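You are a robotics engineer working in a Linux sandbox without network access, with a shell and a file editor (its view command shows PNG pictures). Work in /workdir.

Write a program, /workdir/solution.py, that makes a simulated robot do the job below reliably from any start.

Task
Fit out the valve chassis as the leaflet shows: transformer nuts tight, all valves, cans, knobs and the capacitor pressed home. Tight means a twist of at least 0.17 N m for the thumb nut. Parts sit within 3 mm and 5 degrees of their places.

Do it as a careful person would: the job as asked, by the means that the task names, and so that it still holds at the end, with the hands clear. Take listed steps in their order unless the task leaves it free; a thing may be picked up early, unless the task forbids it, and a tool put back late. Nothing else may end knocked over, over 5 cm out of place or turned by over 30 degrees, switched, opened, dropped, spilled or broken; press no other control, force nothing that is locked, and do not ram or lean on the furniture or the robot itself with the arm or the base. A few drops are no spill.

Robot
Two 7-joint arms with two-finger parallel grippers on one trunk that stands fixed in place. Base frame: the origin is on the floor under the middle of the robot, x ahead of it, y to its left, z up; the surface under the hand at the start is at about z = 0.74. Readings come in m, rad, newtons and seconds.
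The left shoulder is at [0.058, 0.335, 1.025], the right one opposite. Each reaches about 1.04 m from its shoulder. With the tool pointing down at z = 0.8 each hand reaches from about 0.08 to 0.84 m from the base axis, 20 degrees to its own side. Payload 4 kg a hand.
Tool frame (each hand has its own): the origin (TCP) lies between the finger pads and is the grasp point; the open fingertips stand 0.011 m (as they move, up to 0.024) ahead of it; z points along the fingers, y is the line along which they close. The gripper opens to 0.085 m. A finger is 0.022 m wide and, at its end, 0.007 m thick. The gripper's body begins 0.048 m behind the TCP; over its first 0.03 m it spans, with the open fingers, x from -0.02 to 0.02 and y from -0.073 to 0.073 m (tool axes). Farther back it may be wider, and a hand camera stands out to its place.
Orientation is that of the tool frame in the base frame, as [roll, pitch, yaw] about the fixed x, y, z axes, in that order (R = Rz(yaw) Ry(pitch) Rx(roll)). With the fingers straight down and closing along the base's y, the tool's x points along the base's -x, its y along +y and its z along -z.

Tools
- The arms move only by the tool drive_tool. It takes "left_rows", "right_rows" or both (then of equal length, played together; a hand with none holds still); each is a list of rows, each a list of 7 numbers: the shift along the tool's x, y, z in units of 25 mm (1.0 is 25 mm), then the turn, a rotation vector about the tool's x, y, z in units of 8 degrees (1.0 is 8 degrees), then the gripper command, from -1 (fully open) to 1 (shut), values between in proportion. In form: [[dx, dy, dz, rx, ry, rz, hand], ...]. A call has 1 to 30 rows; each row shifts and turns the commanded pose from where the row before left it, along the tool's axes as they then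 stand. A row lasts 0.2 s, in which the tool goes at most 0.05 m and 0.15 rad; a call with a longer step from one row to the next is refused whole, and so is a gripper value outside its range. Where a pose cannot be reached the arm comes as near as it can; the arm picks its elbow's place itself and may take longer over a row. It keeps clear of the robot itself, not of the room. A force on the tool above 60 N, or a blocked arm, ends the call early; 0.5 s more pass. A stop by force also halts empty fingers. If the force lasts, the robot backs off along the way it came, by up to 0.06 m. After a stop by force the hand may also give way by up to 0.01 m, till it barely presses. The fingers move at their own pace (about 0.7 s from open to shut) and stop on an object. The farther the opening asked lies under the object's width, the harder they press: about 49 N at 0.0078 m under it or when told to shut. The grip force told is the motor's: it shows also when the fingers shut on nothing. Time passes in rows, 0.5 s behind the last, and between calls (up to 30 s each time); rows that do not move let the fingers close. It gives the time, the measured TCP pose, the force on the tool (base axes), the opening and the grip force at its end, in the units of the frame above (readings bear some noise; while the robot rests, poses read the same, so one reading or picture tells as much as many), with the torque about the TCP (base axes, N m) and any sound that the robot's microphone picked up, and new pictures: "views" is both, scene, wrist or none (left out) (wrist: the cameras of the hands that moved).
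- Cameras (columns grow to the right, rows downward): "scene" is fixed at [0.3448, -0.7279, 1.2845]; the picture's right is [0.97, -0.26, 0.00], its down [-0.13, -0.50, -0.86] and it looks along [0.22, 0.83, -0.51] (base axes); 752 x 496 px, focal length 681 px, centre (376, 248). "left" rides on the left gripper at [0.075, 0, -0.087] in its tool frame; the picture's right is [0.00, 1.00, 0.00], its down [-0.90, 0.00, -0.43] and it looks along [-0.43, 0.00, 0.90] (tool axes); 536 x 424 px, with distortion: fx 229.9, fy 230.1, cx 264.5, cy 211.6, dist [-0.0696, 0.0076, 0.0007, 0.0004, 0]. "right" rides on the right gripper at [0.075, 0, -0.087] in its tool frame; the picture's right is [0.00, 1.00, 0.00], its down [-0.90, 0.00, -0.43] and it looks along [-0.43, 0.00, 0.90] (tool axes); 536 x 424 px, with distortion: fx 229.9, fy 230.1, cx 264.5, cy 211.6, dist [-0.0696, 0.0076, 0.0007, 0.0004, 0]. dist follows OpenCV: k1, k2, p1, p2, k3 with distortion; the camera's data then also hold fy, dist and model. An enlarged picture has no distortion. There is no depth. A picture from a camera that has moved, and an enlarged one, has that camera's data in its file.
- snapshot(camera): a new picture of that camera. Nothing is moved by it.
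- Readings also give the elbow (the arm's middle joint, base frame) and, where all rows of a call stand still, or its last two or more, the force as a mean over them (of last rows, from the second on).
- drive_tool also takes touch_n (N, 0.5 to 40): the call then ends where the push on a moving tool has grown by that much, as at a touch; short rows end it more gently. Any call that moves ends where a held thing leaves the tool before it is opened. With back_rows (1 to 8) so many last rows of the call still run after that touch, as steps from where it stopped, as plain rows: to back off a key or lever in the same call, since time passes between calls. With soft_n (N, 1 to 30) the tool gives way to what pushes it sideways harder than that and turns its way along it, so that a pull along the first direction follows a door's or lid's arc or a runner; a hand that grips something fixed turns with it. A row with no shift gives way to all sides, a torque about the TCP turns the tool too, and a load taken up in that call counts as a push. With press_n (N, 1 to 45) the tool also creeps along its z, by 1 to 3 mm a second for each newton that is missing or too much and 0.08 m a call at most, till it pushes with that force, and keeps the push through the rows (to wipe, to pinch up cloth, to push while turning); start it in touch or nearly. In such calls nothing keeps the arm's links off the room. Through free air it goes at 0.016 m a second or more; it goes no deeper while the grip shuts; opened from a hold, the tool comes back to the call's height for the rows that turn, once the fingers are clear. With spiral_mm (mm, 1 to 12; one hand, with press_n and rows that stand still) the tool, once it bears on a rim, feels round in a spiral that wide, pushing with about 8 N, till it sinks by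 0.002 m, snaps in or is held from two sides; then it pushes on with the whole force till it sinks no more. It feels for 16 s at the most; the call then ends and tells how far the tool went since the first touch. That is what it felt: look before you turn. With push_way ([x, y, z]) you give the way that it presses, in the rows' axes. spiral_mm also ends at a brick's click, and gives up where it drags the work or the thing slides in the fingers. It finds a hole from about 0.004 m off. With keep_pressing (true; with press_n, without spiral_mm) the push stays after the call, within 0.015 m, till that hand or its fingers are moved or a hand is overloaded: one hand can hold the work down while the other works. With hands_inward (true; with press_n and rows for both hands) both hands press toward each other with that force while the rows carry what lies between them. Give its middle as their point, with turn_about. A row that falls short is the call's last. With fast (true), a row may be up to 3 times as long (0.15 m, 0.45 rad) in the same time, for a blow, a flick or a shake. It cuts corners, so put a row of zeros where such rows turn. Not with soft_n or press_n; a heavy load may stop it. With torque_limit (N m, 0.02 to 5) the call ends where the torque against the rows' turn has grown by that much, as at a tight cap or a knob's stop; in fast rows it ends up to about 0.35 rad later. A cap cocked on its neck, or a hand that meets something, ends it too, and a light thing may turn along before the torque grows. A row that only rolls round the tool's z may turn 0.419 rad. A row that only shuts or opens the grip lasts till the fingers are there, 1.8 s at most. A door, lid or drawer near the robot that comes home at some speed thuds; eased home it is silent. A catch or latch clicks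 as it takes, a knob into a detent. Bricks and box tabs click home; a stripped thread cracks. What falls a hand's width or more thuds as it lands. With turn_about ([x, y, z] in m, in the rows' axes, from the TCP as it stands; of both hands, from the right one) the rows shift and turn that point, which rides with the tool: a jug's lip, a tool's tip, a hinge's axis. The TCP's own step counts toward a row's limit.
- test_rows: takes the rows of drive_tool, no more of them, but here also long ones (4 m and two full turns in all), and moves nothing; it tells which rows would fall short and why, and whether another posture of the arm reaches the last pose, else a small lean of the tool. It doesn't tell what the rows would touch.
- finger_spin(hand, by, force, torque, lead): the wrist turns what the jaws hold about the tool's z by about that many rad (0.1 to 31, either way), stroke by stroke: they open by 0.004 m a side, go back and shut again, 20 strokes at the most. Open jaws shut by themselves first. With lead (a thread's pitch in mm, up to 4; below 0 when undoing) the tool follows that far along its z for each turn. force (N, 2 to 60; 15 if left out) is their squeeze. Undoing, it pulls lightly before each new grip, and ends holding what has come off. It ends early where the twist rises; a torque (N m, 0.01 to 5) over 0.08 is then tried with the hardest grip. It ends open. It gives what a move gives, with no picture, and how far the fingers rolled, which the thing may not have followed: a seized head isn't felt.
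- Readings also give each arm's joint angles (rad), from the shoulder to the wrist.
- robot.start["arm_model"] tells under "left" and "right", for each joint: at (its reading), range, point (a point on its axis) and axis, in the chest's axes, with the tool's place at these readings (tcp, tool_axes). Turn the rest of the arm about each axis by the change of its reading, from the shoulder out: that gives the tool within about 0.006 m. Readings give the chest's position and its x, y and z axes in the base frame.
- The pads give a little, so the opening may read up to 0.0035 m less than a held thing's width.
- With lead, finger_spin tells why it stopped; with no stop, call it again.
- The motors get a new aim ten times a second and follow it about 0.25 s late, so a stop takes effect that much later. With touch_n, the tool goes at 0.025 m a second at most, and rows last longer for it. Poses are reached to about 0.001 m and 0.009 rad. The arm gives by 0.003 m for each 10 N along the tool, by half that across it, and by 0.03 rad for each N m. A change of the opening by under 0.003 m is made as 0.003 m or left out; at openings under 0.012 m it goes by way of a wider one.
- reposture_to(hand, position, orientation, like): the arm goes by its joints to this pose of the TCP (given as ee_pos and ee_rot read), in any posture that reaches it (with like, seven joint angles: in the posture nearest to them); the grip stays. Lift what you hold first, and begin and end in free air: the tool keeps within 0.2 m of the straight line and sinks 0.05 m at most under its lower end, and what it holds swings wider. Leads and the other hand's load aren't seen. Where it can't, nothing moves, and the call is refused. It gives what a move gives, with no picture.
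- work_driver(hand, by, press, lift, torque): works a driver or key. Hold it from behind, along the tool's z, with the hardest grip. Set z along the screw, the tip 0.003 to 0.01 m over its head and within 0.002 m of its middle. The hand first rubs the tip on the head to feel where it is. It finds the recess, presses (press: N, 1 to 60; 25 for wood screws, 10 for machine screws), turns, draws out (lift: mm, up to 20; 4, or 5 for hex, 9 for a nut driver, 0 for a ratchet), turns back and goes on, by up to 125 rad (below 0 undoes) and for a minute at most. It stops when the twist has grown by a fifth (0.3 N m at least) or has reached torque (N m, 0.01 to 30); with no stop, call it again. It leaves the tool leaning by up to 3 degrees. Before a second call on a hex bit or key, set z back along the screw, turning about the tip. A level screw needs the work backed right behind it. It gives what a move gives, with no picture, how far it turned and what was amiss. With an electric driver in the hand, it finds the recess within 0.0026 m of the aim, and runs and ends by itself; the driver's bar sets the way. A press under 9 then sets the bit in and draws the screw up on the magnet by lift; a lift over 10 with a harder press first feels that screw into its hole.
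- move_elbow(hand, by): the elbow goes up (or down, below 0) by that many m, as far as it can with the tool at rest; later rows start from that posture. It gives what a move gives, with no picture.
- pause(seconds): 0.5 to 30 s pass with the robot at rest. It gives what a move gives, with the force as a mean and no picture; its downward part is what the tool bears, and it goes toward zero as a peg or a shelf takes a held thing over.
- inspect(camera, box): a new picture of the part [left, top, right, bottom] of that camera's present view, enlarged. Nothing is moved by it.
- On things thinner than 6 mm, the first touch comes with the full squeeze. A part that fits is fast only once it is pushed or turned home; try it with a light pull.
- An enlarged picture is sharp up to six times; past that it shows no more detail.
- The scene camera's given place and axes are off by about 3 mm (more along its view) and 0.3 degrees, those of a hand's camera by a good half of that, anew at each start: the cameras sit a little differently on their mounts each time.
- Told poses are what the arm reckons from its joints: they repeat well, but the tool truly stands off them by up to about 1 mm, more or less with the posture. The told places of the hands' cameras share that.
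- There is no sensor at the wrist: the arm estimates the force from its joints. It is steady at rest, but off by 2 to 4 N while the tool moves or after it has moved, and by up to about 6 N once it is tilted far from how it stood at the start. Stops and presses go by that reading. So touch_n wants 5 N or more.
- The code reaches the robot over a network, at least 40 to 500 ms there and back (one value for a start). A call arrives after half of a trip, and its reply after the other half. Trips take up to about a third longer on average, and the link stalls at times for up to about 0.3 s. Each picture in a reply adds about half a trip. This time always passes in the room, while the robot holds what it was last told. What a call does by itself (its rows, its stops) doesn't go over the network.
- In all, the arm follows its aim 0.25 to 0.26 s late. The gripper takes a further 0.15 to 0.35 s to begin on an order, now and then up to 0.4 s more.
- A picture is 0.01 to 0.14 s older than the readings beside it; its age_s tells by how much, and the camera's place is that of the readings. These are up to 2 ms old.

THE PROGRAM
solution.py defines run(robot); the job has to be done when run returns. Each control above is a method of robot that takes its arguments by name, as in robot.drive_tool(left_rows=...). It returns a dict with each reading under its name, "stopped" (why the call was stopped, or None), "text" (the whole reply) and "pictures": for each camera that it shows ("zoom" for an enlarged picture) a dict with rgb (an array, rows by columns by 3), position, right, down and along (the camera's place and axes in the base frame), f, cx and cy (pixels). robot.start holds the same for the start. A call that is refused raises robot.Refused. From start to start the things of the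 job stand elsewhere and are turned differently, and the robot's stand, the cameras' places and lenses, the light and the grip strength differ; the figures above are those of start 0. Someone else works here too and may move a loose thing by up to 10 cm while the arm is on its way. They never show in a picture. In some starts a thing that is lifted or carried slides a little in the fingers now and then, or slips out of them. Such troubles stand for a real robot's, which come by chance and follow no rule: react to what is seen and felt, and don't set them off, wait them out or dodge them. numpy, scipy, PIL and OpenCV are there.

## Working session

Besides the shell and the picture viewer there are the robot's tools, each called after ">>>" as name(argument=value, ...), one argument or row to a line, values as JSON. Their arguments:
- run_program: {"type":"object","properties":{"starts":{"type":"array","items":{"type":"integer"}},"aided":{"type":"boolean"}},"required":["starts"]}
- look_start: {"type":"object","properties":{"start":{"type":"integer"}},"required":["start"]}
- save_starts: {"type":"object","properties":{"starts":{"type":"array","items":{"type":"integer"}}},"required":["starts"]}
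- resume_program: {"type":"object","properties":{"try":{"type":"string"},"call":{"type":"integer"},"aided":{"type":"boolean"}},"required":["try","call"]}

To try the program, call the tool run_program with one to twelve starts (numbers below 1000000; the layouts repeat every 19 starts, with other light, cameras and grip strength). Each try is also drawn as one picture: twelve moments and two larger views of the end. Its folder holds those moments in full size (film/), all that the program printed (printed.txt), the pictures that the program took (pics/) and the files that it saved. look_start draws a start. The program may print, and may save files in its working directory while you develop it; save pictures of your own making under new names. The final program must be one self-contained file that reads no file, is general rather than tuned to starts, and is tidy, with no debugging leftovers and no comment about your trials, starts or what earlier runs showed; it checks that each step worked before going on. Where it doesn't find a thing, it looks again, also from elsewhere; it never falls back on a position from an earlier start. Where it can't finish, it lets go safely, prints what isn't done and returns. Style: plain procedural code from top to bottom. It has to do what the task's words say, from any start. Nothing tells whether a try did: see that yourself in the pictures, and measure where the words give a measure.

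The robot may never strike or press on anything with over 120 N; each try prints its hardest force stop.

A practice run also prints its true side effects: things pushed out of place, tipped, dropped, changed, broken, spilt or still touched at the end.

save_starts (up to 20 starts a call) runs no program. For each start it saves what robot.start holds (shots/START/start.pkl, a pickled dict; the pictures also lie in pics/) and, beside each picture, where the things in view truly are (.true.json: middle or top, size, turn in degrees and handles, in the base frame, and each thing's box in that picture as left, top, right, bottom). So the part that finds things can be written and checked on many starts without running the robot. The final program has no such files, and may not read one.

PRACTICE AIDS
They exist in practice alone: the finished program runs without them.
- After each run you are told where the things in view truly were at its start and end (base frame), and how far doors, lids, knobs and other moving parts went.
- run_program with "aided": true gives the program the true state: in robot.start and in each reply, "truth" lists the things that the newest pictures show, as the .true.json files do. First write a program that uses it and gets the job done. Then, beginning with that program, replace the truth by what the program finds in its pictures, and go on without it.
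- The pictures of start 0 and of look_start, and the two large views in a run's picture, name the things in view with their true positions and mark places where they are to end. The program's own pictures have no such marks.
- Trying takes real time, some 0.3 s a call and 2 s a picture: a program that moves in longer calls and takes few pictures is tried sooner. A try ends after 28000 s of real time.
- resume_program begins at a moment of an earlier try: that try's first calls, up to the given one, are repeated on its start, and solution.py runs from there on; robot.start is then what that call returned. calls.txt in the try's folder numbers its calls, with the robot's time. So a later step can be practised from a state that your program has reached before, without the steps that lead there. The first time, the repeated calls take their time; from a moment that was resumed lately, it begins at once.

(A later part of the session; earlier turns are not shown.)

```bash
cd /workdir && cat src/30_camera.py src/40_find.py
```

```text
# ---------------------------------------------------------------- pictures

def project(view, points):
    local = (np.asarray(points) - view.position) @ view.axes
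    return local[..., :2] / np.maximum(local[..., 2:], 0.01) * view.focal + view.centre


def back_project(view, pixels, height):
    """Where the rays through these pixels meet a level plane."""
    pixels = np.asarray(pixels, float)
    rays = np.concatenate([(pixels - view.centre) / view.focal, np.ones(pixels.shape[:-1] + (1,))], -1) @ view.axes.T
    return view.position + rays * ((height - view.position[2]) / rays[..., 2:])


def remount(view, mount):
    """Set a view's camera by the measured error of its mount."""
    view.position = view.told_position + view.told_axes @ mount[:3]
    view.axes = view.told_axes @ turn(mount[3:])
    return view


def make_view(picture, hand, mount):
    """A picture with its camera, its light evened out so that the bench mat has a standard green all over."""
    rgb = cv2.GaussianBlur(picture["rgb"].astype(np.float32), (0, 0), 0.7)
    sample = cv2.resize(rgb, None, fx=0.25, fy=0.25, interpolation=cv2.INTER_AREA)
    red, green, blue = np.moveaxis(sample, -1, 0)
    mat = (green > 1.35 * red) & (green > blue) & (blue > red) & (green > 35)
    light = np.tile(MAT.astype(np.float32), sample.shape[:2] + (1,))
    if mat.mean() > 0.04:
        blur = 0.25 * picture["f"] * 0.035 / (picture["position"][2] - TABLE)
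        weight = (cv2.erode(mat.astype(np.float32), np.ones((3, 3))) * (green / 140) ** 2)[..., None]
        usual = np.percentile(sample[mat], 70, axis=0)
        total = cv2.GaussianBlur(weight, (0, 0), blur)[..., None] + 0.02
        light = (cv2.GaussianBlur(sample * weight, (0, 0), blur) + 0.02 * usual) / total
    told = Rotation.from_matrix(np.column_stack([picture["right"], picture["down"], picture["along"]])).as_matrix()
    view = SimpleNamespace(hand=hand, image=features(rgb * cv2.resize(MAT / light, rgb.shape[1::-1])),
                           focal=picture["f"], centre=np.array([picture["cx"], picture["cy"]]) - 0.5,
                           told_position=np.array(picture["position"]), told_axes=told)
    return remount(view, mount)


def margin_in(view, points):
    """How many pixels inside the picture these points lie."""
    pixels = project(view, points)
    return np.minimum(pixels, np.array(view.image.shape[1::-1]) - 1 - pixels).min(-1)


def top_view(view, spot, half, scale):
    """The picture as if its camera looked straight down: at the height of `spot` it is a map of `scale` px/m."""
    def lens(camera):
        return np.array([[camera.focal, 0, camera.centre[0]], [0, camera.focal, camera.centre[1]], [0, 0, 1]])

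    size = 2 * np.round(np.broadcast_to(half, 2) * scale).astype(int) + 1
    top = SimpleNamespace(position=view.position, axes=np.diag([1.0, -1.0, -1.0]),
                          focal=scale * (view.position[2] - spot[2]),
                          centre=size // 2 - (spot - view.position)[:2] * [scale, -scale])
    warp = lens(view) @ view.axes.T @ top.axes @ np.linalg.inv(lens(top))
    shrink = view.focal / top.focal
    source = cv2.GaussianBlur(view.image, (0, 0), 0.4 * shrink) if shrink > 1.5 else view.image
    flags = cv2.INTER_LINEAR | cv2.WARP_INVERSE_MAP
    top.image = cv2.warpPerspective(source, warp, size.tolist(), flags=flags)
    top.seen = cv2.warpPerspective(np.ones(source.shape[:2], np.float32), warp, size.tolist(), flags=flags) > 0.99
    return top


def draw(view, canvas, item):
    """Paint a thing as the camera would see it; the fourth channel marks its outline."""
    model = STANDING[item.kind] if item.kind in STANDING and not is_lying(item) else SHAPES[item.kind]
    pixels = np.round(8 * project(view, item.centre + model.points @ item.axes.T)).astype(np.int32)
    eye = (view.position - item.centre) @ item.axes[:, 2]
    distance = np.maximum(model.points[:, 0, 2] - eye, eye - model.points[:, -1, 2])
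    foot = item.centre[2] - half_height(item.kind, item.axes)
    seen_through = BACKDROPS[np.searchsorted([0.005, 0.03], foot - TABLE)]
    for i in np.argsort(-distance - (model.glass > 0), kind="stable"):
        colour = model.colours[i] + seen_through * [1, 1, model.glass[i], 0] * (model.glass[i] > 0)
        cv2.fillConvexPoly(canvas, cv2.convexHull(pixels[i]), colour.tolist(), shift=3)


def render(view, items):
    """What a top view would show of these things on the bare mat."""
    rows, columns = view.image.shape[:2]
    fine = SimpleNamespace(position=view.position, axes=view.axes, focal=2 * view.focal, centre=2 * view.centre + 0.5)
    canvas = np.zeros((2 * rows, 2 * columns, 4), np.float32)
    for item in sorted(items, key=lambda item: (item.kind in PARTS, -np.linalg.norm(item.centre - view.position))):
        draw(fine, canvas, item)
    return cv2.resize(canvas, (columns, rows), interpolation=cv2.INTER_AREA)


def template(top, item, border):
    """A thing alone as a top view would show it, and the pixel of that small picture's corner."""
    pixels = project(top, item.centre + SHAPES[item.kind].points.reshape(-1, 3) @ item.axes.T)
    corner = np.floor(pixels.min(0)).astype(int) - border
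    columns, rows = np.ceil(pixels.max(0)).astype(int) - corner + 1 + border
    window = SimpleNamespace(position=top.position, axes=top.axes, focal=top.focal, centre=top.centre - corner,
                             image=np.empty((rows, columns)))
    return render(window, [item]), corner


def set_background(top, items):
    """Prepare a top view for matching, given the things known to be there, whose shades and edges may be a bit off."""
    known = render(top, items)[..., :3].copy()
    surfaces = features([MAT, WOOD, ALUMINIUM, RACK_SIDE, CHASSIS_SIDE])
    mat, wood, *others = [np.abs(known - colour).sum(-1) < 0.01 for colour in surfaces]
    for plain in [top.seen & each for each in (wood, *others)]:
        if plain.sum() > 200:
            known[plain] += np.clip(np.median(top.image[plain] - known[plain], axis=0), -0.8, 0.8)
    image = np.where(top.seen[..., None], top.image, known)
    top.known, top.rest = known.copy(), ((image - known) ** 2).sum(-1)
    slack = int(np.ceil(0.001 * top.focal / (top.position[2] - TABLE)))
    for shift, axis in product((-slack, slack), (0, 1)) if items else ():
        beside = np.roll(known, shift, axis)
        rest = ((image - beside) ** 2).sum(-1)
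        better = rest < top.rest
        top.known[better], top.rest[better] = beside[better], rest[better]
    top.stack = np.dstack([2 * (image - top.known), (top.known ** 2 - image ** 2).sum(-1)])
    top.litter = np.where(mat | wood, top.rest, np.minimum(top.rest, 1.0))
    return top


def peak(scores):
    """Column and row of the best score, and the fraction of a pixel by which the true peak lies off them."""
    y, x = np.add(np.unravel_index(scores[1:-1, 1:-1].argmax(), np.subtract(scores.shape, 2)), 1)
    lines = scores[y, x - 1:x + 2], scores[y - 1:y + 2, x]
    return x, y, np.array([np.clip((a - c) / min(2 * (a - 2 * b + c), -1e-6), -0.5, 0.5) for a, b, c in lines])


def match(top, item, reach):
    """Slide a thing by up to `reach` to where it and a clean margin round it explain a top view best.

    Its fit is 1 at best, and 0 where it explains nothing."""
    scale = top.focal / (top.position[2] - item.centre[2])
    border, span = int(round(0.004 * scale)), int(np.ceil(reach * scale))
    picture, corner = template(top, item, border)
    rows, columns = picture.shape[:2]
    low = np.maximum(corner - span, 0)
    window = np.s_[low[1]:max(corner[1] + rows + span, 0), low[0]:max(corner[0] + columns + span, 0)]
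    found = thing(item.kind, item.centre, item.axes)
    if min(np.subtract(top.rest[window].shape, (rows, columns))) < 2:
        return found
    body = picture[..., 3]
    margin = cv2.dilate(body, cv2.getStructuringElement(cv2.MORPH_ELLIPSE, (2 * border + 1,) * 2)) - body
    scores = cv2.matchTemplate(top.stack[window], picture, cv2.TM_CCORR)
    scores -= cv2.matchTemplate(top.litter[window], margin, cv2.TM_CCORR)
    x, y, fraction = peak(scores)
    under = np.s_[low[1] + y:low[1] + y + rows, low[0] + x:low[0] + x + columns]
    contrast = picture[..., :3] - top.known[under] * picture[..., 3:]
    found.centre = back_project(top, project(top, item.centre) + low + (x, y) + fraction - corner, item.centre[2])
    found.fit = float(scores[y, x] / ((contrast ** 2).sum() + 1e-6))
    return found


# ---------------------------------------------------------------- finding things

def awkwardness(view, places):
    """Low for a camera that looks straight down on a place and has it well inside its picture."""
    aside, margin = np.linalg.norm((places - view.position)[..., :2], axis=-1), margin_in(view, places)
    return aside + np.maximum(55 - margin, 0) * 0.004 + (margin < 1)


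def bench_map(views, height, scale, known=()):
    """All pictures joined into one map at this height, each place taken from the camera nearest above it.

    It also tells how strange a place looks, beside the known things, to any camera near by, and to which."""
    middle, half = np.array([0.63, 0.08, height]), np.array([0.39, 0.74])
    tops = [set_background(top_view(view, middle, half, scale), known) for view in views]
    rows, columns = tops[0].seen.shape
    whole = SimpleNamespace(position=middle + 100 * UP, axes=tops[0].axes, focal=100 * scale,
                            centre=np.array([columns // 2, rows // 2]))
    whole.places = back_project(whole, np.dstack(np.meshgrid(np.arange(columns), np.arange(rows))), height)
    awkward = np.array([awkwardness(view, whole.places) for view in views])
    nearest = (awkward.argmin(0), *np.indices((rows, columns)))
    whole.image = np.array([top.image for top in tops])[nearest]
    whole.seen = np.array([top.seen for top in tops])[nearest]
    unexplained = np.array([top.rest for top in tops]) * (awkward < awkward.min(0) + 0.05)
    whole.strange, whole.witness = unexplained.max(0), unexplained.argmax(0)
    return set_background(whole, [])


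def best_of(items):
    return max(items, key=lambda item: item.fit)


def match_all(tops, item, reach):
    matches = [match(top, item, reach) for top in tops]
    found = thing(item.kind, np.mean([each.centre for each in matches], axis=0), item.axes)
    found.fit = np.mean([each.fit for each in matches])
    return found


def refine(tops, item, reach, steps=(8, 4, 2, 1)):
    """Shift and turn a thing, in ever smaller steps of degrees, till it fits these top views best."""
    best = match_all(tops, item, reach)
    for step in np.radians(steps):
        turned = [thing(best.kind, best.centre, yawed(angle) @ best.axes) for angle in (-step, step)]
        best = best_of([best] + [match_all(tops, each, 0.004) for each in turned])
    return best


def find_large(views, kind, top_height, known):
    """Look for the chassis or a rack all over the bench."""
    whole = set_background(bench_map(views, TABLE + top_height, 250), known)
    centre = [0.63, 0.08, TABLE + SHAPES[kind].length / 2]
    rough = [match(whole, thing(kind, centre, yawed(angle)), 0.8) for angle in np.radians(np.arange(0, 360, 7.2))]
    rough.sort(key=lambda item: item.fit)
    fine = [set_background(bench_map(views, TABLE + top_height, 500), known)]
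    return best_of([refine(fine, item, 0.012, (3, 1.5, 0.7, 0.4)) for item in rough[-3:]])


def find_bench(job, views):
    """The outline of the mat, which ends on the left at a wall, and the leaflet, which is known by its foot."""
    whole = bench_map(views, TABLE, 500, [job.chassis])
    red, blue, brightness = np.moveaxis(cv2.blur(whole.image, (3, 3)), -1, 0)
    green = whole.seen & (np.hypot(red, blue) < 0.6)
    mat = cv2.morphologyEx(green.astype(np.uint8), cv2.MORPH_OPEN, np.ones((9, 9))) > 0
    job.outline = cv2.convexHull(whole.places[mat][:, :2].astype(np.float32))
    job.wall = whole.places[mat.sum(1) > 0.4 * mat.sum(1).max(), 0, 1].max()
    white = whole.seen & (np.hypot(red - 1.7, blue - 0.3) < 0.6) & (brightness > -0.15)
    paper = (white & (whole.strange > 1.5) & (whole.places[..., 0] > 0.7)).astype(np.uint8)
    paper = cv2.morphologyEx(cv2.morphologyEx(paper, cv2.MORPH_OPEN, np.ones((9, 2))), cv2.MORPH_CLOSE, np.ones((5, 5)))
    front = whole.places[np.arange(len(paper)), paper.argmax(1)][paper.any(1)]
    job.furniture, most = [], 50
    for angle in np.radians(np.arange(-20, 20.1, 0.5)) if len(front) else ():
        depth, along, _ = (front @ yawed(angle)).T
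        in_line = np.abs(depth - depth[:, None]) < 0.004
        together = in_line & (np.abs(along - along[:, None] - LEAFLET_WIDTH / 2) < LEAFLET_WIDTH / 2 + 0.002)
        foot = front[together[together.sum(1).argmax()]]
        if len(foot) > most:
            job.furniture, most = [thing("leaflet", (foot[0] + foot[-1]) / 2, yawed(angle))], len(foot)


def on_bench(job, point):
    """Whether a point lies on the open mat, short of the clutter at its back."""
    leaflet = [solid for item in job.furniture if item.kind == "leaflet" for solid in solids_of(item)]
    inside = cv2.pointPolygonTest(job.outline, point[:2].tolist(), True)
    return point[0] < FAR_EDGE - 0.035 and inside > 0.004 and clearance(point[None], leaflet) > 0


def sight_landmarks(job, view, hiding, reach):
    """The chassis's landmarks that a picture shows, each with its pixel."""
    scale = min(2000, 1.2 * view.focal / (view.position[2] - TABLE - PLATE / 1000))
    top = top_view(view, spot_on(job.chassis, 0, 0, PLATE), 0.2, scale)
    weights = np.float32([0.3, 0.3, 1.0])
    image, expected = weights * top.image, weights * render(top, [job.chassis, *fitted_parts(job), *hiding])[..., :3]
    half, span = int(0.018 * scale), int(reach * scale)
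    sightings = []
    for mark in [mark for mark in LANDMARKS if all(place[:2] != mark[:2] for _, place in job.fitted)]:
        point = spot_on(job.chassis, *mark)
        pixel = project(top, point)
        u, v = np.round(pixel).astype(int)
        window = np.s_[v - half - span:v + half + span + 1, u - half - span:u + half + span + 1]
        patch = np.s_[v - half:v + half + 1, u - half:u + half + 1]
        if margin_in(top, point) > half + span + 1 and top.seen[patch][2:-2, 2:-2].all():
            scores = cv2.matchTemplate(image[window], expected[patch], cv2.TM_CCOEFF_NORMED)
            x, y, fraction = peak(scores)
            if scores[y, x] > 0.72 and scores[y, x] == scores.max():
                sightings.append((mark, project(view, back_project(top, pixel + (x, y) + fraction - span, point[2]))))
    return sightings


def fit_chassis(job, views, reach, hiding=(), calibrate=False):
    """Place the chassis by its landmarks and, if asked, measure how the cameras sit. Tells how many landmarks agree."""
    seen = [(view, sight_landmarks(job, view, hiding, reach)) for view in views]
    seen = [(view, *map(np.array, zip(*sightings))) for view, sightings in seen if sightings]
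    if sum(len(marks) for _, marks, _ in seen) < 2:
        return 0
    centre, axes, told = job.chassis.centre, job.chassis.axes, np.vstack([marks for _, marks, _ in seen])
    doubt = np.where(np.abs(told[:, 0]) == PLATE_SIZE[0] / 2, 0.001, 0.0005)

    def misses(guess):
        job.chassis.centre, job.chassis.axes = centre + [guess[0], guess[1], 0], yawed(guess[2]) @ axes
        if calibrate:
            job.mount = dict(zip(HANDS, guess[3:].reshape(2, 6)))
        found = [back_project(remount(view, job.mount[view.hand]), pixels, TABLE + marks[:, 2:] / 1000)
                 for view, marks, pixels in seen]
        return ((np.vstack(found) - spot_on(job.chassis, *told.T))[:, :2] / doubt[:, None]).ravel()

    spread = np.r_[0.002, 0.002, 0.005, ([0.002] * 3 + [0.003] * 3) * 2 * calibrate]
    start = np.r_[0, 0, 0, np.concatenate([job.mount[hand] for hand in HANDS])][:len(spread)]
    answer = least_squares(lambda guess: np.r_[misses(guess), guess / spread], start, x_scale=spread, loss="soft_l1").x
    agreeing = (np.hypot(*misses(answer).reshape(-1, 2).T) < 3).sum()
    for view in views:
        remount(view, job.mount[view.hand])
    return agreeing


def locate_chassis(job, views):
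    """Find the chassis in these pictures, where it was or anywhere else."""
    if not job.chassis or fit_chassis(job, views, 0.008) < 10:
        earlier, job.chassis = job.chassis, find_large(views, "chassis", PLATE / 1000, [])
        if fit_chassis(job, views, 0.008) < 6:
            job.chassis = earlier
            raise Trouble("the chassis is not to be seen")


def fitted_parts(job):
    return [thing(kind, spot_on(job.chassis, *place), job.chassis.axes) for kind, place in job.fitted]


def fixtures(job):
    return [job.chassis, *job.furniture, *fitted_parts(job)] if job.chassis else []


def floor_at(job, point):
    """The height of what a part rests on here: the bench, a rack, the chassis's plate or the transformer on it."""
    boxes = [solids_of(item)[0] for item in fixtures(job) if item.kind in SIZES]
    return max([TABLE] + [centre[2] + half[2] for centre, axes, half in boxes
                          if (np.abs((point - centre) @ axes) < half)[:2].all()])


def on_chassis(job, part):
    return floor_at(job, part.centre) > TABLE + 0.03


def is_lying(part):
    return abs(part.axes[2, 2]) < 0.5


def has_heading(part):
    return is_lying(part) or part.kind == "transformer"


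def capsized(part):
    return part.kind in FLAT_PARTS and part.axes[2, 2] < 0.5


def flipped(part):
    return thing(part.kind, part.centre, part.axes @ turn([np.pi, 0, 0]))


def resting_turns(kind):
    """The turns in which a part can rest. Of a lying can's two ends either may be its base."""
    model, on_side = SHAPES[kind], turn([0, np.pi / 2, 0])
    on_end = [np.eye(3)] + [turn([np.pi, 0, 0])] * (not model.dome)
    yaws = [yawed(angle) for angle in np.radians(np.arange(0, 360, 18))]
    if kind == "transformer":
        return [yaw @ axes for axes in (*on_end, on_side, on_side @ yawed(np.pi / 2)) for yaw in yaws[:10]]
    return on_end + [yaw @ on_side for yaw in yaws[:20 if model.dome or kind == "nut" else 10]]


def resting_poses(job, kind, view, place):
    """The ways in which a part seen toward this place may be resting: on the bench, a rack or the chassis."""
    pixel, poses = project(view, place), []
    for floor, pins_at in ((0.0, 0.0), (0.015, 0.0085), (0.045, 0.051), (0.082, 0.082)):
        if not floor or abs(floor_at(job, back_project(view, pixel, TABLE + floor + 0.012)) - TABLE - floor) < 0.001:
            for axes in resting_turns(kind):
                base = pins_at if SHAPES[kind].pins and axes[2, 2] > 0.5 else floor
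                poses.append(thing(kind, back_project(view, pixel, TABLE + base + half_height(kind, axes)), axes))
    return poses


def overlap(a, b):
    """Whether two parts would take up the same room."""
    core = a.centre + np.linspace(-0.33, 0.33, 7)[:, None] * SHAPES[a.kind].length * a.axes[:, 2]
    return clearance(core, solids_of(b)) < 0.5 * SHAPES[a.kind].radius


def views_of(views, part, known, most, scale, half=0.09):
    """Top views round a part, from the cameras nearest above it that see it past the known things."""
    neighbours = [item for item in known if item.kind in PARTS and np.linalg.norm(item.centre - part.centre) < 0.12]
    solids, ray = [solid for item in neighbours for solid in solids_of(item)], np.linspace(0.02, 0.1, 9)[:, None]
    near = sorted(views, key=lambda view: awkwardness(view, part.centre))[:most + 1]
    near = near[:1] + [view for view in near[1:] if margin_in(view, part.centre) >= 50]
    clear = [view for view in near if clearance(part.centre + ray * unit(view.position - part.centre), solids) > 0]
    return [set_background(top_view(view, part.centre, half, scale), known) for view in (clear or near)[:most]]


def brightness_at(view, points):
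    pixels = project(view, points).astype(np.float32)
    return cv2.remap(view.image[..., 2], pixels[..., 0], pixels[..., 1], cv2.INTER_LINEAR)


def base_shows(view, can):
    """Whether the end of a lying can that is taken for its base shows thin bright pins, or a dark opening."""
    model, axis = SHAPES[can.kind], can.axes[:, 2]
    across = can.centre - axis * model.length / 2 + np.linspace(-0.012, 0.012, 61)[:, None] * np.cross(UP, axis)
    if not model.pins:
        return brightness_at(view, across[16:-16] + np.linspace(-0.005, 0.005, 7)[:, None, None] * UP).mean() < -1.55
    profile = brightness_at(view, across + np.linspace(0.001, 0.005, 9)[:, None, None] * axis).mean(0, keepdims=True)
    return (profile - cv2.morphologyEx(profile, cv2.MORPH_OPEN, np.ones((1, 13))))[0, 7:-7].max() > 0.3


def wafer_brightness(view, valve):
    """How bright a lying valve is all across, just above its pins, where the pale wafer should be."""
    model, axis, angles = SHAPES[valve.kind], valve.axes[:, 2], np.linspace(-0.7, 0.7, 15)
    facing = tool_axes(view.position - valve.centre, axis).T[:2]
    arc = model.radius * np.column_stack([np.cos(angles), np.sin(angles)]) @ facing
    arcs = valve.centre + (np.linspace(0.005, 0.012, 15)[:, None, None] - model.length / 2) * axis + arc
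    return min(np.convolve(np.percentile(brightness_at(view, arcs), 25, axis=1), np.ones(5) / 5, "valid").max(), 0.3)


def right_way_round(views, known, part):
    """A lying valve with its base at the end where the pictures show it."""
    if not is_lying(part) or not SHAPES[part.kind].dome:
        return part
    view = min(views, key=lambda view: awkwardness(view, part.centre))
    top, = views_of([view], part, known, 1, 1400)
    ways = [match(top, way, 0.008) for way in (part, flipped(part))]
    return max(ways, key=lambda way: way.fit + 0.3 * wafer_brightness(view, way))


def collar_shows(view, nut):
    """Whether more than a narrow hole breaks the even face of a nut that stands on end."""
    face = top_view(view, nut.centre + 0.008 * UP, 0.0095, 4000).image
    face = face[np.hypot(*np.indices(face.shape[:2]) - len(face) // 2) <= len(face) // 2]
    return (np.linalg.norm((face - np.median(face, axis=0)) * [0.2, 0.2, 1], axis=1) > 0.3).mean() > 0.145


def right_way_up(view, known, part):
    """A flat part resting in the way that fits the picture best; in a tie, as it was thought to."""
    foot, pixel = part.centre[2] - half_height(part.kind, part.axes), project(view, part.centre)
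    coarse, fine = (views_of([view], part, known, 1, scale, 0.07) for scale in (600, 2000))
    ways = [thing(part.kind, back_project(view, pixel, foot + half_height(part.kind, axes)), axes)
            for axes in resting_turns(part.kind)]
    ways = [best_of([match_all(coarse, way, 0.012) for way in group])
            for _, group in groupby(ways, lambda way: np.round(way.axes[2]).tolist())]
    ways += [flipped(way) for way in ways if is_lying(way)]
    ways = [refine(fine, way, 0.005, (6, 3, 1.5) if has_heading(way) else ()) for way in ways]
    best = max(ways, key=lambda way: way.fit + 0.01 * (way.axes[:, 2] @ part.axes[:, 2] > 0.7))
    if best.kind == "nut" and not is_lying(best):
        best.axes = turn([np.pi * collar_shows(view, best), 0, 0])
    return best


def merit(part):
    """A match's fit beside what is usual for its kind, less a doubt where it rests in an unlikely way."""
    doubt = 0.05 * capsized(part) if part.kind in FLAT_PARTS else 0.15 * (not is_lying(part))
    return part.fit / USUAL_FIT.get(part.kind, 0.85) - doubt


def rests_soundly(job, part):
    """Whether a part's lowest point is at the height of what lies under it."""
    foot = part.centre[2] - half_height(part.kind, part.axes)
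    return on_bench(job, part.centre) and abs(foot - floor_at(job, part.centre)) < 0.01


def candidates_at(job, views, view, place, kinds, known):
    """The likeliest parts, of these kinds, to be what a picture shows at a place."""
    top = set_background(top_view(view, place, 0.11, 330), known)
    rough = []
    for kind in kinds:
        matches = [match(top, pose, SHAPES[kind].length / 3 + 0.01) for pose in resting_poses(job, kind, view, place)]
        matches = sorted((part for part in matches if part.fit > 0.1), key=merit, reverse=True)
        for lying in (True, False):
            rough += islice((part for part in matches if is_lying(part) == lying and rests_soundly(job, part)), 1)
    return [refine(views_of(views, part, known, 2, 700), part, 0.006, (6, 3)) for part in sorted(rough, key=merit)[-4:]]


def likeliest_set(candidates, credits, wanted):
    """The candidates of the highest credit in all that neither overlap nor outnumber their kind."""
    if not candidates:
        return []
    clashes = [np.isin(range(len(candidates)), (i, j)) for (i, a), (j, b) in combinations(enumerate(candidates), 2)
               if np.linalg.norm(a.centre - b.centre) < 0.07 and (overlap(a, b) or overlap(b, a))]
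    kinds = [[part.kind == kind for part in candidates] for kind in wanted]
    limits = np.array(kinds + clashes, float), 0, [*wanted.values()] + [1] * len(clashes)
    chosen = milp(-np.array(credits), integrality=1, bounds=(0, 1), constraints=limits).x
    return [part for part, taken in zip(candidates, chosen) if taken > 0.5]


def times_missed(job, part):
    """How often a part of this kind was looked for here in vain."""
    return sum(ghost.kind == part.kind and overlap(part, ghost) for ghost in job.ghosts)


def credit_of(job, part):
    """How far a matched part is to be believed."""
    caps_a_valve = part.kind == "screening can" and part.axes[2, 2] > 0.5
    if any(overlap(part, other) and not (caps_a_valve and other.kind == "small valve") for other in fitted_parts(job)):
        return -1.0
    return merit(part) - 0.15 * times_missed(job, part) - 0.1 * on_chassis(job, part)


def strange_spots(job, views, known, least):
    """The spots on the bench that the known things leave unexplained, each with the picture that shows it."""
    whole = bench_map(views, TABLE + 0.012, 500, known)
    blobs = cv2.GaussianBlur(cv2.erode(np.minimum(whole.strange, 5), np.ones((3, 3))), (0, 0), 3)
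    seeds = (blobs == cv2.dilate(blobs, np.ones((13, 13)))) & (blobs > least)
    return [(views[i], place) for i, place in zip(whole.witness[seeds], whole.places[seeds]) if on_bench(job, place)]


def find_parts(job, views):
    """The loose parts: ever fainter spots are tried against each kind of which too few are found beyond doubt."""
    def others(part):
        return fixtures(job) + [other for other in found if other is not part]

    wanted = {kind: SHAPES[kind].count - sum(fitted == kind for fitted, _ in job.fitted) for kind in PARTS}
    found, tried = [], [refine(views_of(views, part, fixtures(job), 2, 700), part, 0.004, (3,)) for part in job.loose]
    for faintest, least in ((0.7, 0.55), (0.4, 0.4), (0.1, 0.25)):
        sure = [part for part in found if credit_of(job, part) > 0.72]
        missing = [kind for kind in PARTS if sum(part.kind == kind for part in sure) < wanted[kind]]
        if not missing:
            break
        for view, place in strange_spots(job, views, fixtures(job) + sure, faintest):
            tried += candidates_at(job, views, view, place, missing, fixtures(job) + sure)
        for _ in range(2):
            likely = [part for part in tried if credit_of(job, part) > least]
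            found = likeliest_set(likely, [credit_of(job, part) - 0.9 * least for part in likely], wanted)
            for part in found:
                part.fit = min(part.fit, match_all(views_of(views, part, others(part), 2, 700), part, 0.004).fit + 0.15)
    for i, part in enumerate(found):
        tops = views_of(views, part, others(part), 2, 1200)
        found[i] = refine(tops, right_way_round(views, others(part), part), 0.004, (3, 1.5))
    return found
```

```bash
cd /workdir && cat src/50_look.py src/60_plan.py
```

```text
# ---------------------------------------------------------------- looking

def look(job, hand, point, zoom=2.0):
    """An enlarged picture round a point."""
    position, axes = pose_of(job, hand)
    local = ((point - position) @ axes - CAMERA_AT) @ CAMERA_AXES
    half = np.round(PICTURE_SIZE / 2 / zoom)
    middle = np.round(np.clip(local[:2] / local[2] * FOCAL + PICTURE_SIZE / 2, half, PICTURE_SIZE - half))
    reply = job.robot.inspect(camera=hand, box=np.r_[middle - half, middle + half].astype(int).tolist())
    return make_view(reply["pictures"]["zoom"], hand, job.mount[hand])


def viewpoint(hand, spot, distance, roll=0.0):
    """A pose from which the hand's camera sees a spot past the fingers, as nearly from above as the arm allows."""
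    outward = unit((spot - SHOULDER[hand]) * [1, 1, 0])
    poses = []
    for lean in np.radians([0, -7, 7, -14, 14, 21, 28, 35]):
        axes = turn(lean * np.cross(outward, UP)) @ tool_axes(yawed(roll) @ outward, -UP)
        poses.append((spot - axes @ (distance * unit([-0.12, 0, 1]) + CAMERA_AT), axes))
    return min(poses, key=lambda pose: max(strain(hand, pose), 0.8))


def sweep(job):
    """Pictures of the whole bench, taken with both hands, from other spots each time."""
    ahead, aside = [(0, 0), (0.04, -0.06), (-0.03, 0.04)][job.sweeps % 3]
    job.sweeps += 1
    views = []
    for i, y in enumerate((0.55, 0.35, 0.15)):
        for x in (0.42, 0.62, 0.82)[::(-1) ** i]:
            spots = {"left": np.array([x + ahead, min(y + aside, 0.55), TABLE]),
                     "right": np.array([x + ahead, y + aside - 0.6, TABLE])}
            travel(job, {hand: viewpoint(hand, spots[hand], 0.36) for hand in HANDS})
            views += [look(job, hand, spots[hand]) for hand in HANDS]
    return views


def calibration_views(job):
    """The chassis seen by each hand with its wrist rolled both ways, which shows how the camera sits."""
    views = []
    for hand in HANDS:
        spots = [spot_on(job.chassis, x, 0, PLATE) for x in (-40, 40)]
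        spot = min(spots, key=lambda spot: np.linalg.norm(spot - SHOULDER[hand]))
        for roll in (1.9, -1.9):
            send(job, hand, viewpoint(hand, spot, 0.27, roll))
            views.append(look(job, hand, spot))
    return views


def survey(job):
    """Find the chassis, what stands round it and all loose parts anew."""
    job.opening = dict.fromkeys(HANDS, 0.06)
    views = sweep(job)
    locate_chassis(job, views)
    find_bench(job, views)
    if not job.calibrated:
        views += calibration_views(job)
        for reach in (0.008, 0.003):
            job.calibrated = fit_chassis(job, views, reach, calibrate=True) > 15
    for kind in RACK_HOLES:
        found = find_large(views, kind, SHAPES[kind].length, fixtures(job))
        if found.fit > 0.5:
            tops = views_of(views, found, fixtures(job), 3, 900, 0.14)
            job.furniture.append(refine(tops, found, 0.006, (1, 0.5, 0.25)))
    job.loose = find_parts(job, views)


def find_chassis_again(job, hand):
    """Look with the free hand all round the place where the chassis was last seen."""
    spots = [spot_on(job.chassis, x, 0, PLATE) for x in (-110, 0, 110)]
    views = []
    for spot in spots:
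        send(job, hand, viewpoint(hand, spot, 0.36))
        views.append(look(job, hand, spot))
    locate_chassis(job, views)


def look_closely(job, hand, part):
    """Check a part from near by, and correct its place and its turn. Gives the picture."""
    view = look(job, hand, part.centre)
    known = fixtures(job) + [other for other in job.loose if other is not part]
    tops = views_of([view], part, known, 1, 1500)
    found = refine(tops, part, 0.015, (9, 5, 3, 1.5, 0.7) if has_heading(part) else ())
    if part.kind in FLAT_PARTS:
        found = right_way_up(view, known, found)
    in_place = np.linalg.norm(found.centre - part.centre) < 0.006
    if found.fit < (0.3 if in_place else 0.45) - 0.08 * times_missed(job, part):
        job.ghosts.append(part)
        raise Trouble(f"the {part.kind} is no longer where it was")
    found = refine(tops, right_way_round([view], known, found), 0.005, (1.5, 0.7) if has_heading(found) else ())
    part.centre, part.axes = found.centre, found.axes
    return view


def look_at_end(job, hand, can):
    """Find out which end of a lying can or flat part is its base, by a slanting look at the end that shows best."""
    model, solids, options = SHAPES[can.kind], obstacles(job, can), []
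    for way, aside in product((can, flipped(can)), (0, -0.3, 0.3, -0.6, 0.6)):
        axis = way.axes[:, 2]
        sight, end = unit(0.5 * axis + aside * np.cross(UP, axis) - UP), can.centre - axis * model.length / 2
        hidden = max(0.008 - clearance(end - np.linspace(0.002, 0.15, 30)[:, None] * sight, solids), 0)
        for angle, back in product(np.radians(np.arange(0, 360, 30)), (0.15, 0.45)):
            axes = tool_axes(heading(angle), sight) @ turn([0, back, 0])
            pose = end - 0.24 * sight - axes @ CAMERA_AT, axes
            cost = 10 * strain(hand, pose) ** 4 + 1000 * hidden + abs(aside) + apart(job.aim[hand], pose)[1]
            options.append((cost, pose, way))
    options.sort(key=lambda option: option[0])
    _, pose, way = next((option for option in options if room_at(solids, [option[1]], FULL_OPEN) > 0.02), options[0])
    can.axes = way.axes
    send(job, hand, pose)
    view = look_closely(job, hand, can)
    if can.kind not in FLAT_PARTS and not base_shows(view, can):
        can.centre, can.axes = can.centre + can.axes[:, 2] * 0.0065 * (model.pins > 0), flipped(can).axes


# ---------------------------------------------------------------- choosing grasps

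def hold_of(part, pose):
    """A part's place in the frame of the tool that takes it. The jaws centre it and turn it square to themselves."""
    position, axes = pose
    own = axes.T @ part.axes
    if part.kind != "transformer" and abs(own[1, 2]) < 0.5:
        own = tool_axes(np.cross([0, 1, 0], own[:, 2]), own[:, 2])
    across = own[:, np.abs(own[1]).argmax()]
    squaring = turn(swing(across, np.round(across[1]) * np.array([0, 1, 0])))
    return thing(part.kind, (part.centre - position) @ axes * [1, 0, 1], squaring @ own)


def carrying(hold, centre, axes):
    """The tool pose that puts a held part at this place."""
    tool = axes @ hold.axes.T
    return centre - tool @ hold.centre, tool


def carried(hold, pose):
    return thing(hold.kind, pose[0] + pose[1] @ hold.centre, pose[1] @ hold.axes)


def tipped(hold):
    """How a held part stands when the tool leans as far as it may toward righting it."""
    leaning = [tool_axes(heading(0), -UP) @ turn([0, lean, 0]) @ hold.axes for lean in (-np.pi / 4, np.pi / 4)]
    return max(leaning, key=lambda axes: axes[2, 2])


def grip_lines(part):
    """Where the jaws can close on a part: a cost, the point between them, their direction and the width there."""
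    model, axis = SHAPES[part.kind], part.axes[:, 2]
    if part.kind == "transformer":
        return [(2.0 * (half > 0.03), part.centre, sign * way, 2 * half)
                for half, way in zip(solids_of(part)[0][2], part.axes.T) if abs(way[2]) < 0.5 for sign in (1, -1)]
    if not is_lying(part):
        point = part.centre + UP * (model.length / 2 - model.dome - 0.003)
        return [(0.0, point, heading(angle), 2 * model.radius) for angle in np.radians(np.arange(0, 360, 20))]
    across = np.cross(UP, axis)
    near_base = model.length / 2 if part.kind in FLAT_PARTS else max(model.length - model.dome - 0.041, 0.01)
    places = [(0.0, near_base), (0.7, near_base + 0.007), (1.0, max(near_base - 0.012, 0.009)),
              (1.2, model.length / 2), (1.5, model.length - model.dome - 0.008)]
    lines = [(cost, part.centre + (place - model.length / 2) * axis, sign * across, 2 * model.radius)
             for (cost, place), sign in product(places, (1, -1))]
    if model.length < FULL_OPEN - 0.008:
        for aside, skew, sign in product((0, -0.004, 0.004, -0.007, 0.007), (0, -0.2, 0.2), (1, -1)):
            cost = 3.0 + 200 * abs(aside) + 8 * abs(skew)
            lines.append((cost, part.centre + aside * across, sign * yawed(skew) @ axis, model.length))
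    return lines


def grasps(job, part):
    """The ways to take a part that keep the fingertips off what it rests on, the plainest first."""
    floor, ways = floor_at(job, part.centre), []
    for cost, point, closing, width in grip_lines(part):
        round_across = is_lying(part) and part.kind != "transformer" and abs(closing @ part.axes[:, 2]) < 0.5
        rolls = (0, -12, 12, -22, 22) if round_across else (0,)
        upright = tool_axes(np.cross(UP, closing), -UP)
        for roll, pitch, slack in product(rolls, (0, -15, 15, -30, 30, -45, 45), (0.014, 0.007)):
            axes = upright @ turn([np.radians(roll), 0, 0]) @ turn([0, np.radians(pitch), 0])
            opening = min(width + slack, FULL_OPEN)
            droop = 0.011 * abs(axes[2, 0]) + (opening / 2 + 0.008) * abs(axes[2, 1])
            deep = min((point[2] - floor - 0.0015 - droop) / -axes[2, 2], 0.015 if is_lying(part) else 0.022)
            for depth, shallow in ((deep, 0.0), (0.004 if is_lying(part) else 0.6 * deep, 1.0)):
                if 0.003 <= depth <= deep:
                    pose = point + axes[:, 2] * (depth - tip_ahead(width)), axes
                    failures = sum(alike(pose, failed, 0.006, 0.15) for failed in job.failed_grasps)
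                    total = cost + abs(pitch) / 25 + abs(roll) / 8 + shallow + (slack < 0.01) + 3 * failures
                    ways.append(SimpleNamespace(cost=total, pose=pose, opening=opening, width=width))
    return sorted(ways, key=lambda way: way.cost)


def crowding(room):
    return np.inf if room < 0.0015 else 4 * max(0.0, 1 - room / 0.006)


def effort(hand, *poses):
    load = strain(hand, *poses)
    return np.inf if load > 1 else 2 * load


def overreach(hand, pose, kind):
    """A cost for holding a part so far out that the arm would sag under it."""
    return 150 * apart(pose, within_reach(hand, pose, kind))[0]


def hover_rise(job, kind, place):
    """How far above its place a part has to be to pass over all that stands on the chassis."""
    highest = max([91] + [z + 500 * SHAPES[other].length for other, (_, _, z) in job.fitted])
    return (highest + 16 - place[2]) / 1000 + SHAPES[kind].length / 2


def best_placing(job, hand, hold, place):
    """The best turn, about the upright, in which a held part can be brought home; and its cost."""
    best = np.inf, None
    if hold.axes[2, 2] > (-0.999 if hold.kind == "nut" else -0.85 if hold.kind == "transformer" else -0.9):
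        return best
    solids, rise = obstacles(job), hover_rise(job, hold.kind, place)
    opening = 2 * SHAPES[hold.kind].radius + 0.008 if abs(hold.axes[1, 1]) < 0.5 or hold.kind != "transformer" else 0.08
    for angle in np.radians(np.arange(0, 360, 180 if hold.kind == "transformer" else 15)):
        pose = carrying(hold, spot_on(job.chassis, *place), job.chassis.axes @ yawed(angle))
        above = shifted(pose, (rise - 0.01) * UP)
        cost = effort(hand, pose, above) + overreach(hand, above, hold.kind) + 0.2 * abs(posture(hand, pose)[2])
        if cost < best[0]:
            lowest = shifted(pose, 0.006 * UP) if hold.kind == "nut" else pose
            cost += crowding(clearance(hand_points(lowest, opening), solids) - 0.001)
            best = min(best, (cost, angle), key=lambda option: option[0])
    return best


def best_receiving(job, hand, kind, taken, place):
    """The best hold from above, on a part whose lower `taken` metres lie in the other hand; and its cost."""
    model, best = SHAPES[kind], (np.inf, None)
    shaft, pads = model.length - model.dome, UP * (tip_ahead(2 * model.radius) - 0.008)
    for lean, grip in product(np.radians([0, -8, 8, -16, 16, -24, 24]), (0.026, 0.018)):
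        tips = max(shaft - grip, taken + 0.011 * abs(np.sin(lean)))
        held = shaft - tips
        cost = 10 * abs(lean) + 120 * (0.026 - held)
        if cost < best[0] and held > 0.008:
            axes = turn([0, np.pi + lean, 0])
            hold = thing(kind, pads + axes[:, 2] * (model.length / 2 - tips - 0.008), axes)
            best = min(best, (cost + best_placing(job, hand, hold, place)[0], hold), key=lambda option: option[0])
    return best


def onward(job, hand, hold, place, memo):
    """What can follow a grasp: its cost, and the hold for the other hand if the part is to be handed over."""
    slope, model = hold.axes[2, 2], SHAPES[hold.kind]
    if hold.kind not in FLAT_PARTS and -0.05 < slope < 0.75 and abs(hold.axes[1, 2]) < 0.5:
        crossing = model.length / 2 - hold.centre[0] / hold.axes[0, 2]
        key = hand, round(crossing + 0.015 + 0.01 * slope, 3)
        if key not in memo:
            memo[key] = best_receiving(job, OTHER[hand], hold.kind, key[1], place)
        return 1 + memo[key][0], memo[key][1]
    key = hand, *np.round(hold.centre, 3), *np.round(hold.axes.ravel(), 2)
    if key not in memo:
        memo[key] = best_placing(job, hand, hold, place)[0]
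    return memo[key], None


def solids_round(job, part):
    """The solids near a part, but for the one that it rests on."""
    floor = floor_at(job, part.centre)
    return [solid for solid in obstacles(job, part)
            if clearance(part.centre[None], [solid]) < 0.25 and abs(solid[0][2] + solid[2][-1] - floor) > 0.001]


def plan_pick(job, part, place):
    """The best hand and grasp for a part. Where none leads on to `place`, the part is to be put aside first."""
    solids, best, memo = solids_round(job, part), SimpleNamespace(cost=np.inf), {}
    for way in grasps(job, part):
        for hand in HANDS if way.cost < best.cost else ():
            hover, lifted = backed_off(way.pose, 0.065), shifted(way.pose, 0.025 * UP)
            distance, angle = apart(job.aim[hand], hover)
            cost = way.cost + effort(hand, way.pose, hover, lifted) + overreach(hand, lifted, part.kind)
            cost += min(8 * distance + 4 * angle, 1.0) + 0.1 * angle
            if cost < best.cost:
                hold = hold_of(part, way.pose)
                further, receiving = onward(job, hand, hold, place, memo) if place else (np.inf, None)
                cost += min(further, DETOUR) + (10 - 10 * tipped(hold)[2, 2] if capsized(part) else 0)
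            if cost < best.cost:
                cost += crowding(clearance(hand_points(way.pose, way.opening), solids))
            if cost < best.cost:
                best = SimpleNamespace(cost=cost, part=part, hand=hand, way=way, hover=hover, hold=hold,
                                       receiving=receiving, aside=further > DETOUR)
    return best


def plan_nudge(job, part):
    """A hand, a pose with its shut fingertips on top of a part, and the shift that gives the part most room."""
    model, solids = SHAPES[part.kind], solids_round(job, part)
    core = part.centre + np.linspace(-0.4, 0.4, 5)[:, None] * model.length * part.axes[:, 2]
    shifts = [0.035 * heading(angle) for angle in np.radians(np.arange(0, 360, 15))]
    shift = max(shifts, key=lambda shift: sum(clearance(core + share * shift, solids) for share in (0.15, 0.4, 0.8)))
    top, options = part.centre + UP * half_height(part.kind, part.axes), []
    for hand, angle, pitch in product(HANDS, np.radians(np.arange(0, 360, 20)), np.radians([0, -20, 20, -40, 40])):
        axes = tool_axes(heading(angle), -UP) @ turn([0, pitch, 0])
        pose = top - axes @ lowest_tip(axes), axes
        poses = [pose, shifted(pose, shift), shifted(pose, 0.06 * UP)]
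        cost = effort(hand, *poses) + 3 * abs(pitch) + abs(unit(shift) @ axes[:, 1])
        options.append((cost + crowding(room_at(solids, poses, 0.0)) if cost < np.inf else cost, hand, pose))
    cost, hand, pose = min(options, key=lambda option: option[0])
    if cost == np.inf:
        raise Trouble(f"the fingers can't get at the {part.kind}")
    return hand, pose, shift


def plan_handover(job, giver, receiving):
    """Poses for both hands, in a V low over the free bench, and the pose from which the taking hand comes in."""
    hold, taker, solids, options = job.hold[giver], OTHER[giver], obstacles(job), []
    rise = np.pi / 4 - np.arcsin(hold.axes[2, 2]) / 2
    pointing = np.array([0, SIDE[taker] * np.cos(rise), np.sin(rise)])
    axes = tool_axes(np.cross([1.0, 0, 0], pointing), pointing)
    opening, beyond_top = 2 * SHAPES[hold.kind].radius + 0.028, (SHAPES[hold.kind].dome + 0.05) * pointing
    for x, y, z in product((0.37, 0.43, 0.49, 0.55, 0.61), np.arange(-0.35, 0.31, 0.05), (0.82, 0.86, 0.9, 0.95)):
        centre = np.array([x, y, z])
        giving = min((carrying(hold, centre, axes @ yawed(angle)) for angle in (0, np.pi)),
                     key=lambda pose: pose[1][2, 2])
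        taking = max((carrying(receiving, centre, axes @ yawed(angle)) for angle in (np.pi / 2, -np.pi / 2)),
                     key=lambda pose: pose[1][0, 0])
        off_chassis = clearance(np.array([[x, y, TABLE + 0.01]]), solids_of(job.chassis)[:1])
        cost = effort(giver, giving) + effort(taker, taking, shifted(taking, beyond_top)) + 10 * z
        cost += 25 * max(0.1 - off_chassis, 0) + 10 * max(0.43 - x, 0) + 2 * np.linalg.norm(centre - job.aim[giver][0])
        options.append((cost, giving, taking))
    for cost, giving, taking in sorted(options, key=lambda option: option[0]):
        waiting = shifted(taking, beyond_top)
        if cost < np.inf and room_at(solids, [giving, backed_off(giving, 0.06), taking, waiting], opening) > 0.02:
            return giving, taking, waiting
    raise Trouble("there is no room to hand the part over")


def plan_aside(job, hand, pickers):
    """A pose that sets the held part down in the open, in easy reach of one of the `pickers`."""
    hold, solids, options = job.hold[hand], obstacles(job), []
    height, size = TABLE + half_height(hold.kind, hold.rest), np.linalg.norm(SHAPES[hold.kind].points, axis=2).max()
    for x, y in product(np.arange(0.34, 0.72, 0.03), np.arange(-0.42, 0.55, 0.03)):
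        centre = np.array([x, y, height])
        free = clearance(np.array([[x, y, TABLE + 0.01]]), solids) - size
        stretch = min(abs(np.linalg.norm((centre - SHOULDER[picker])[:2]) - 0.51) for picker in pickers)
        cost = 100 * max(0.05 - free, 0) + 100 * max(stretch - 0.15, 0) + 2 * np.linalg.norm(centre - job.aim[hand][0])
        for angle in np.radians(np.arange(0, 360, 45)) if free > 0.015 else ():
            pose = carrying(hold, centre, yawed(angle) @ hold.rest)
            turning = 0.2 * apart(job.aim[hand], pose)[1]
            options.append((cost + effort(hand, pose, shifted(pose, 0.05 * UP)) + turning, pose))
    opening = min(job.now[hand + "_width"] + 0.014, FULL_OPEN)
    for cost, pose in sorted(options, key=lambda option: option[0]):
        if cost < np.inf and clearance(hand_points(pose, opening), solids) > 0.008:
            return pose
    raise Trouble("there is no room to put the part down")


def pickers_for(job, kind, place):
    """The hands that can take a part from a handy spot and get it to its place."""
    if kind in FLAT_PARTS:
        axes = turn([0, np.pi, 0]) @ yawed(np.pi / 2 * (kind == "transformer"))
        hold = thing(kind, UP * (0.0255 - SHAPES[kind].length / 2), axes)
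        costs = {hand: best_placing(job, hand, hold, place)[0] for hand in HANDS}
    else:
        costs = {hand: best_receiving(job, OTHER[hand], kind, 0.025, place)[0] for hand in HANDS}
    return [hand for hand in HANDS if costs[hand] <= min(costs.values()) + 2]
```

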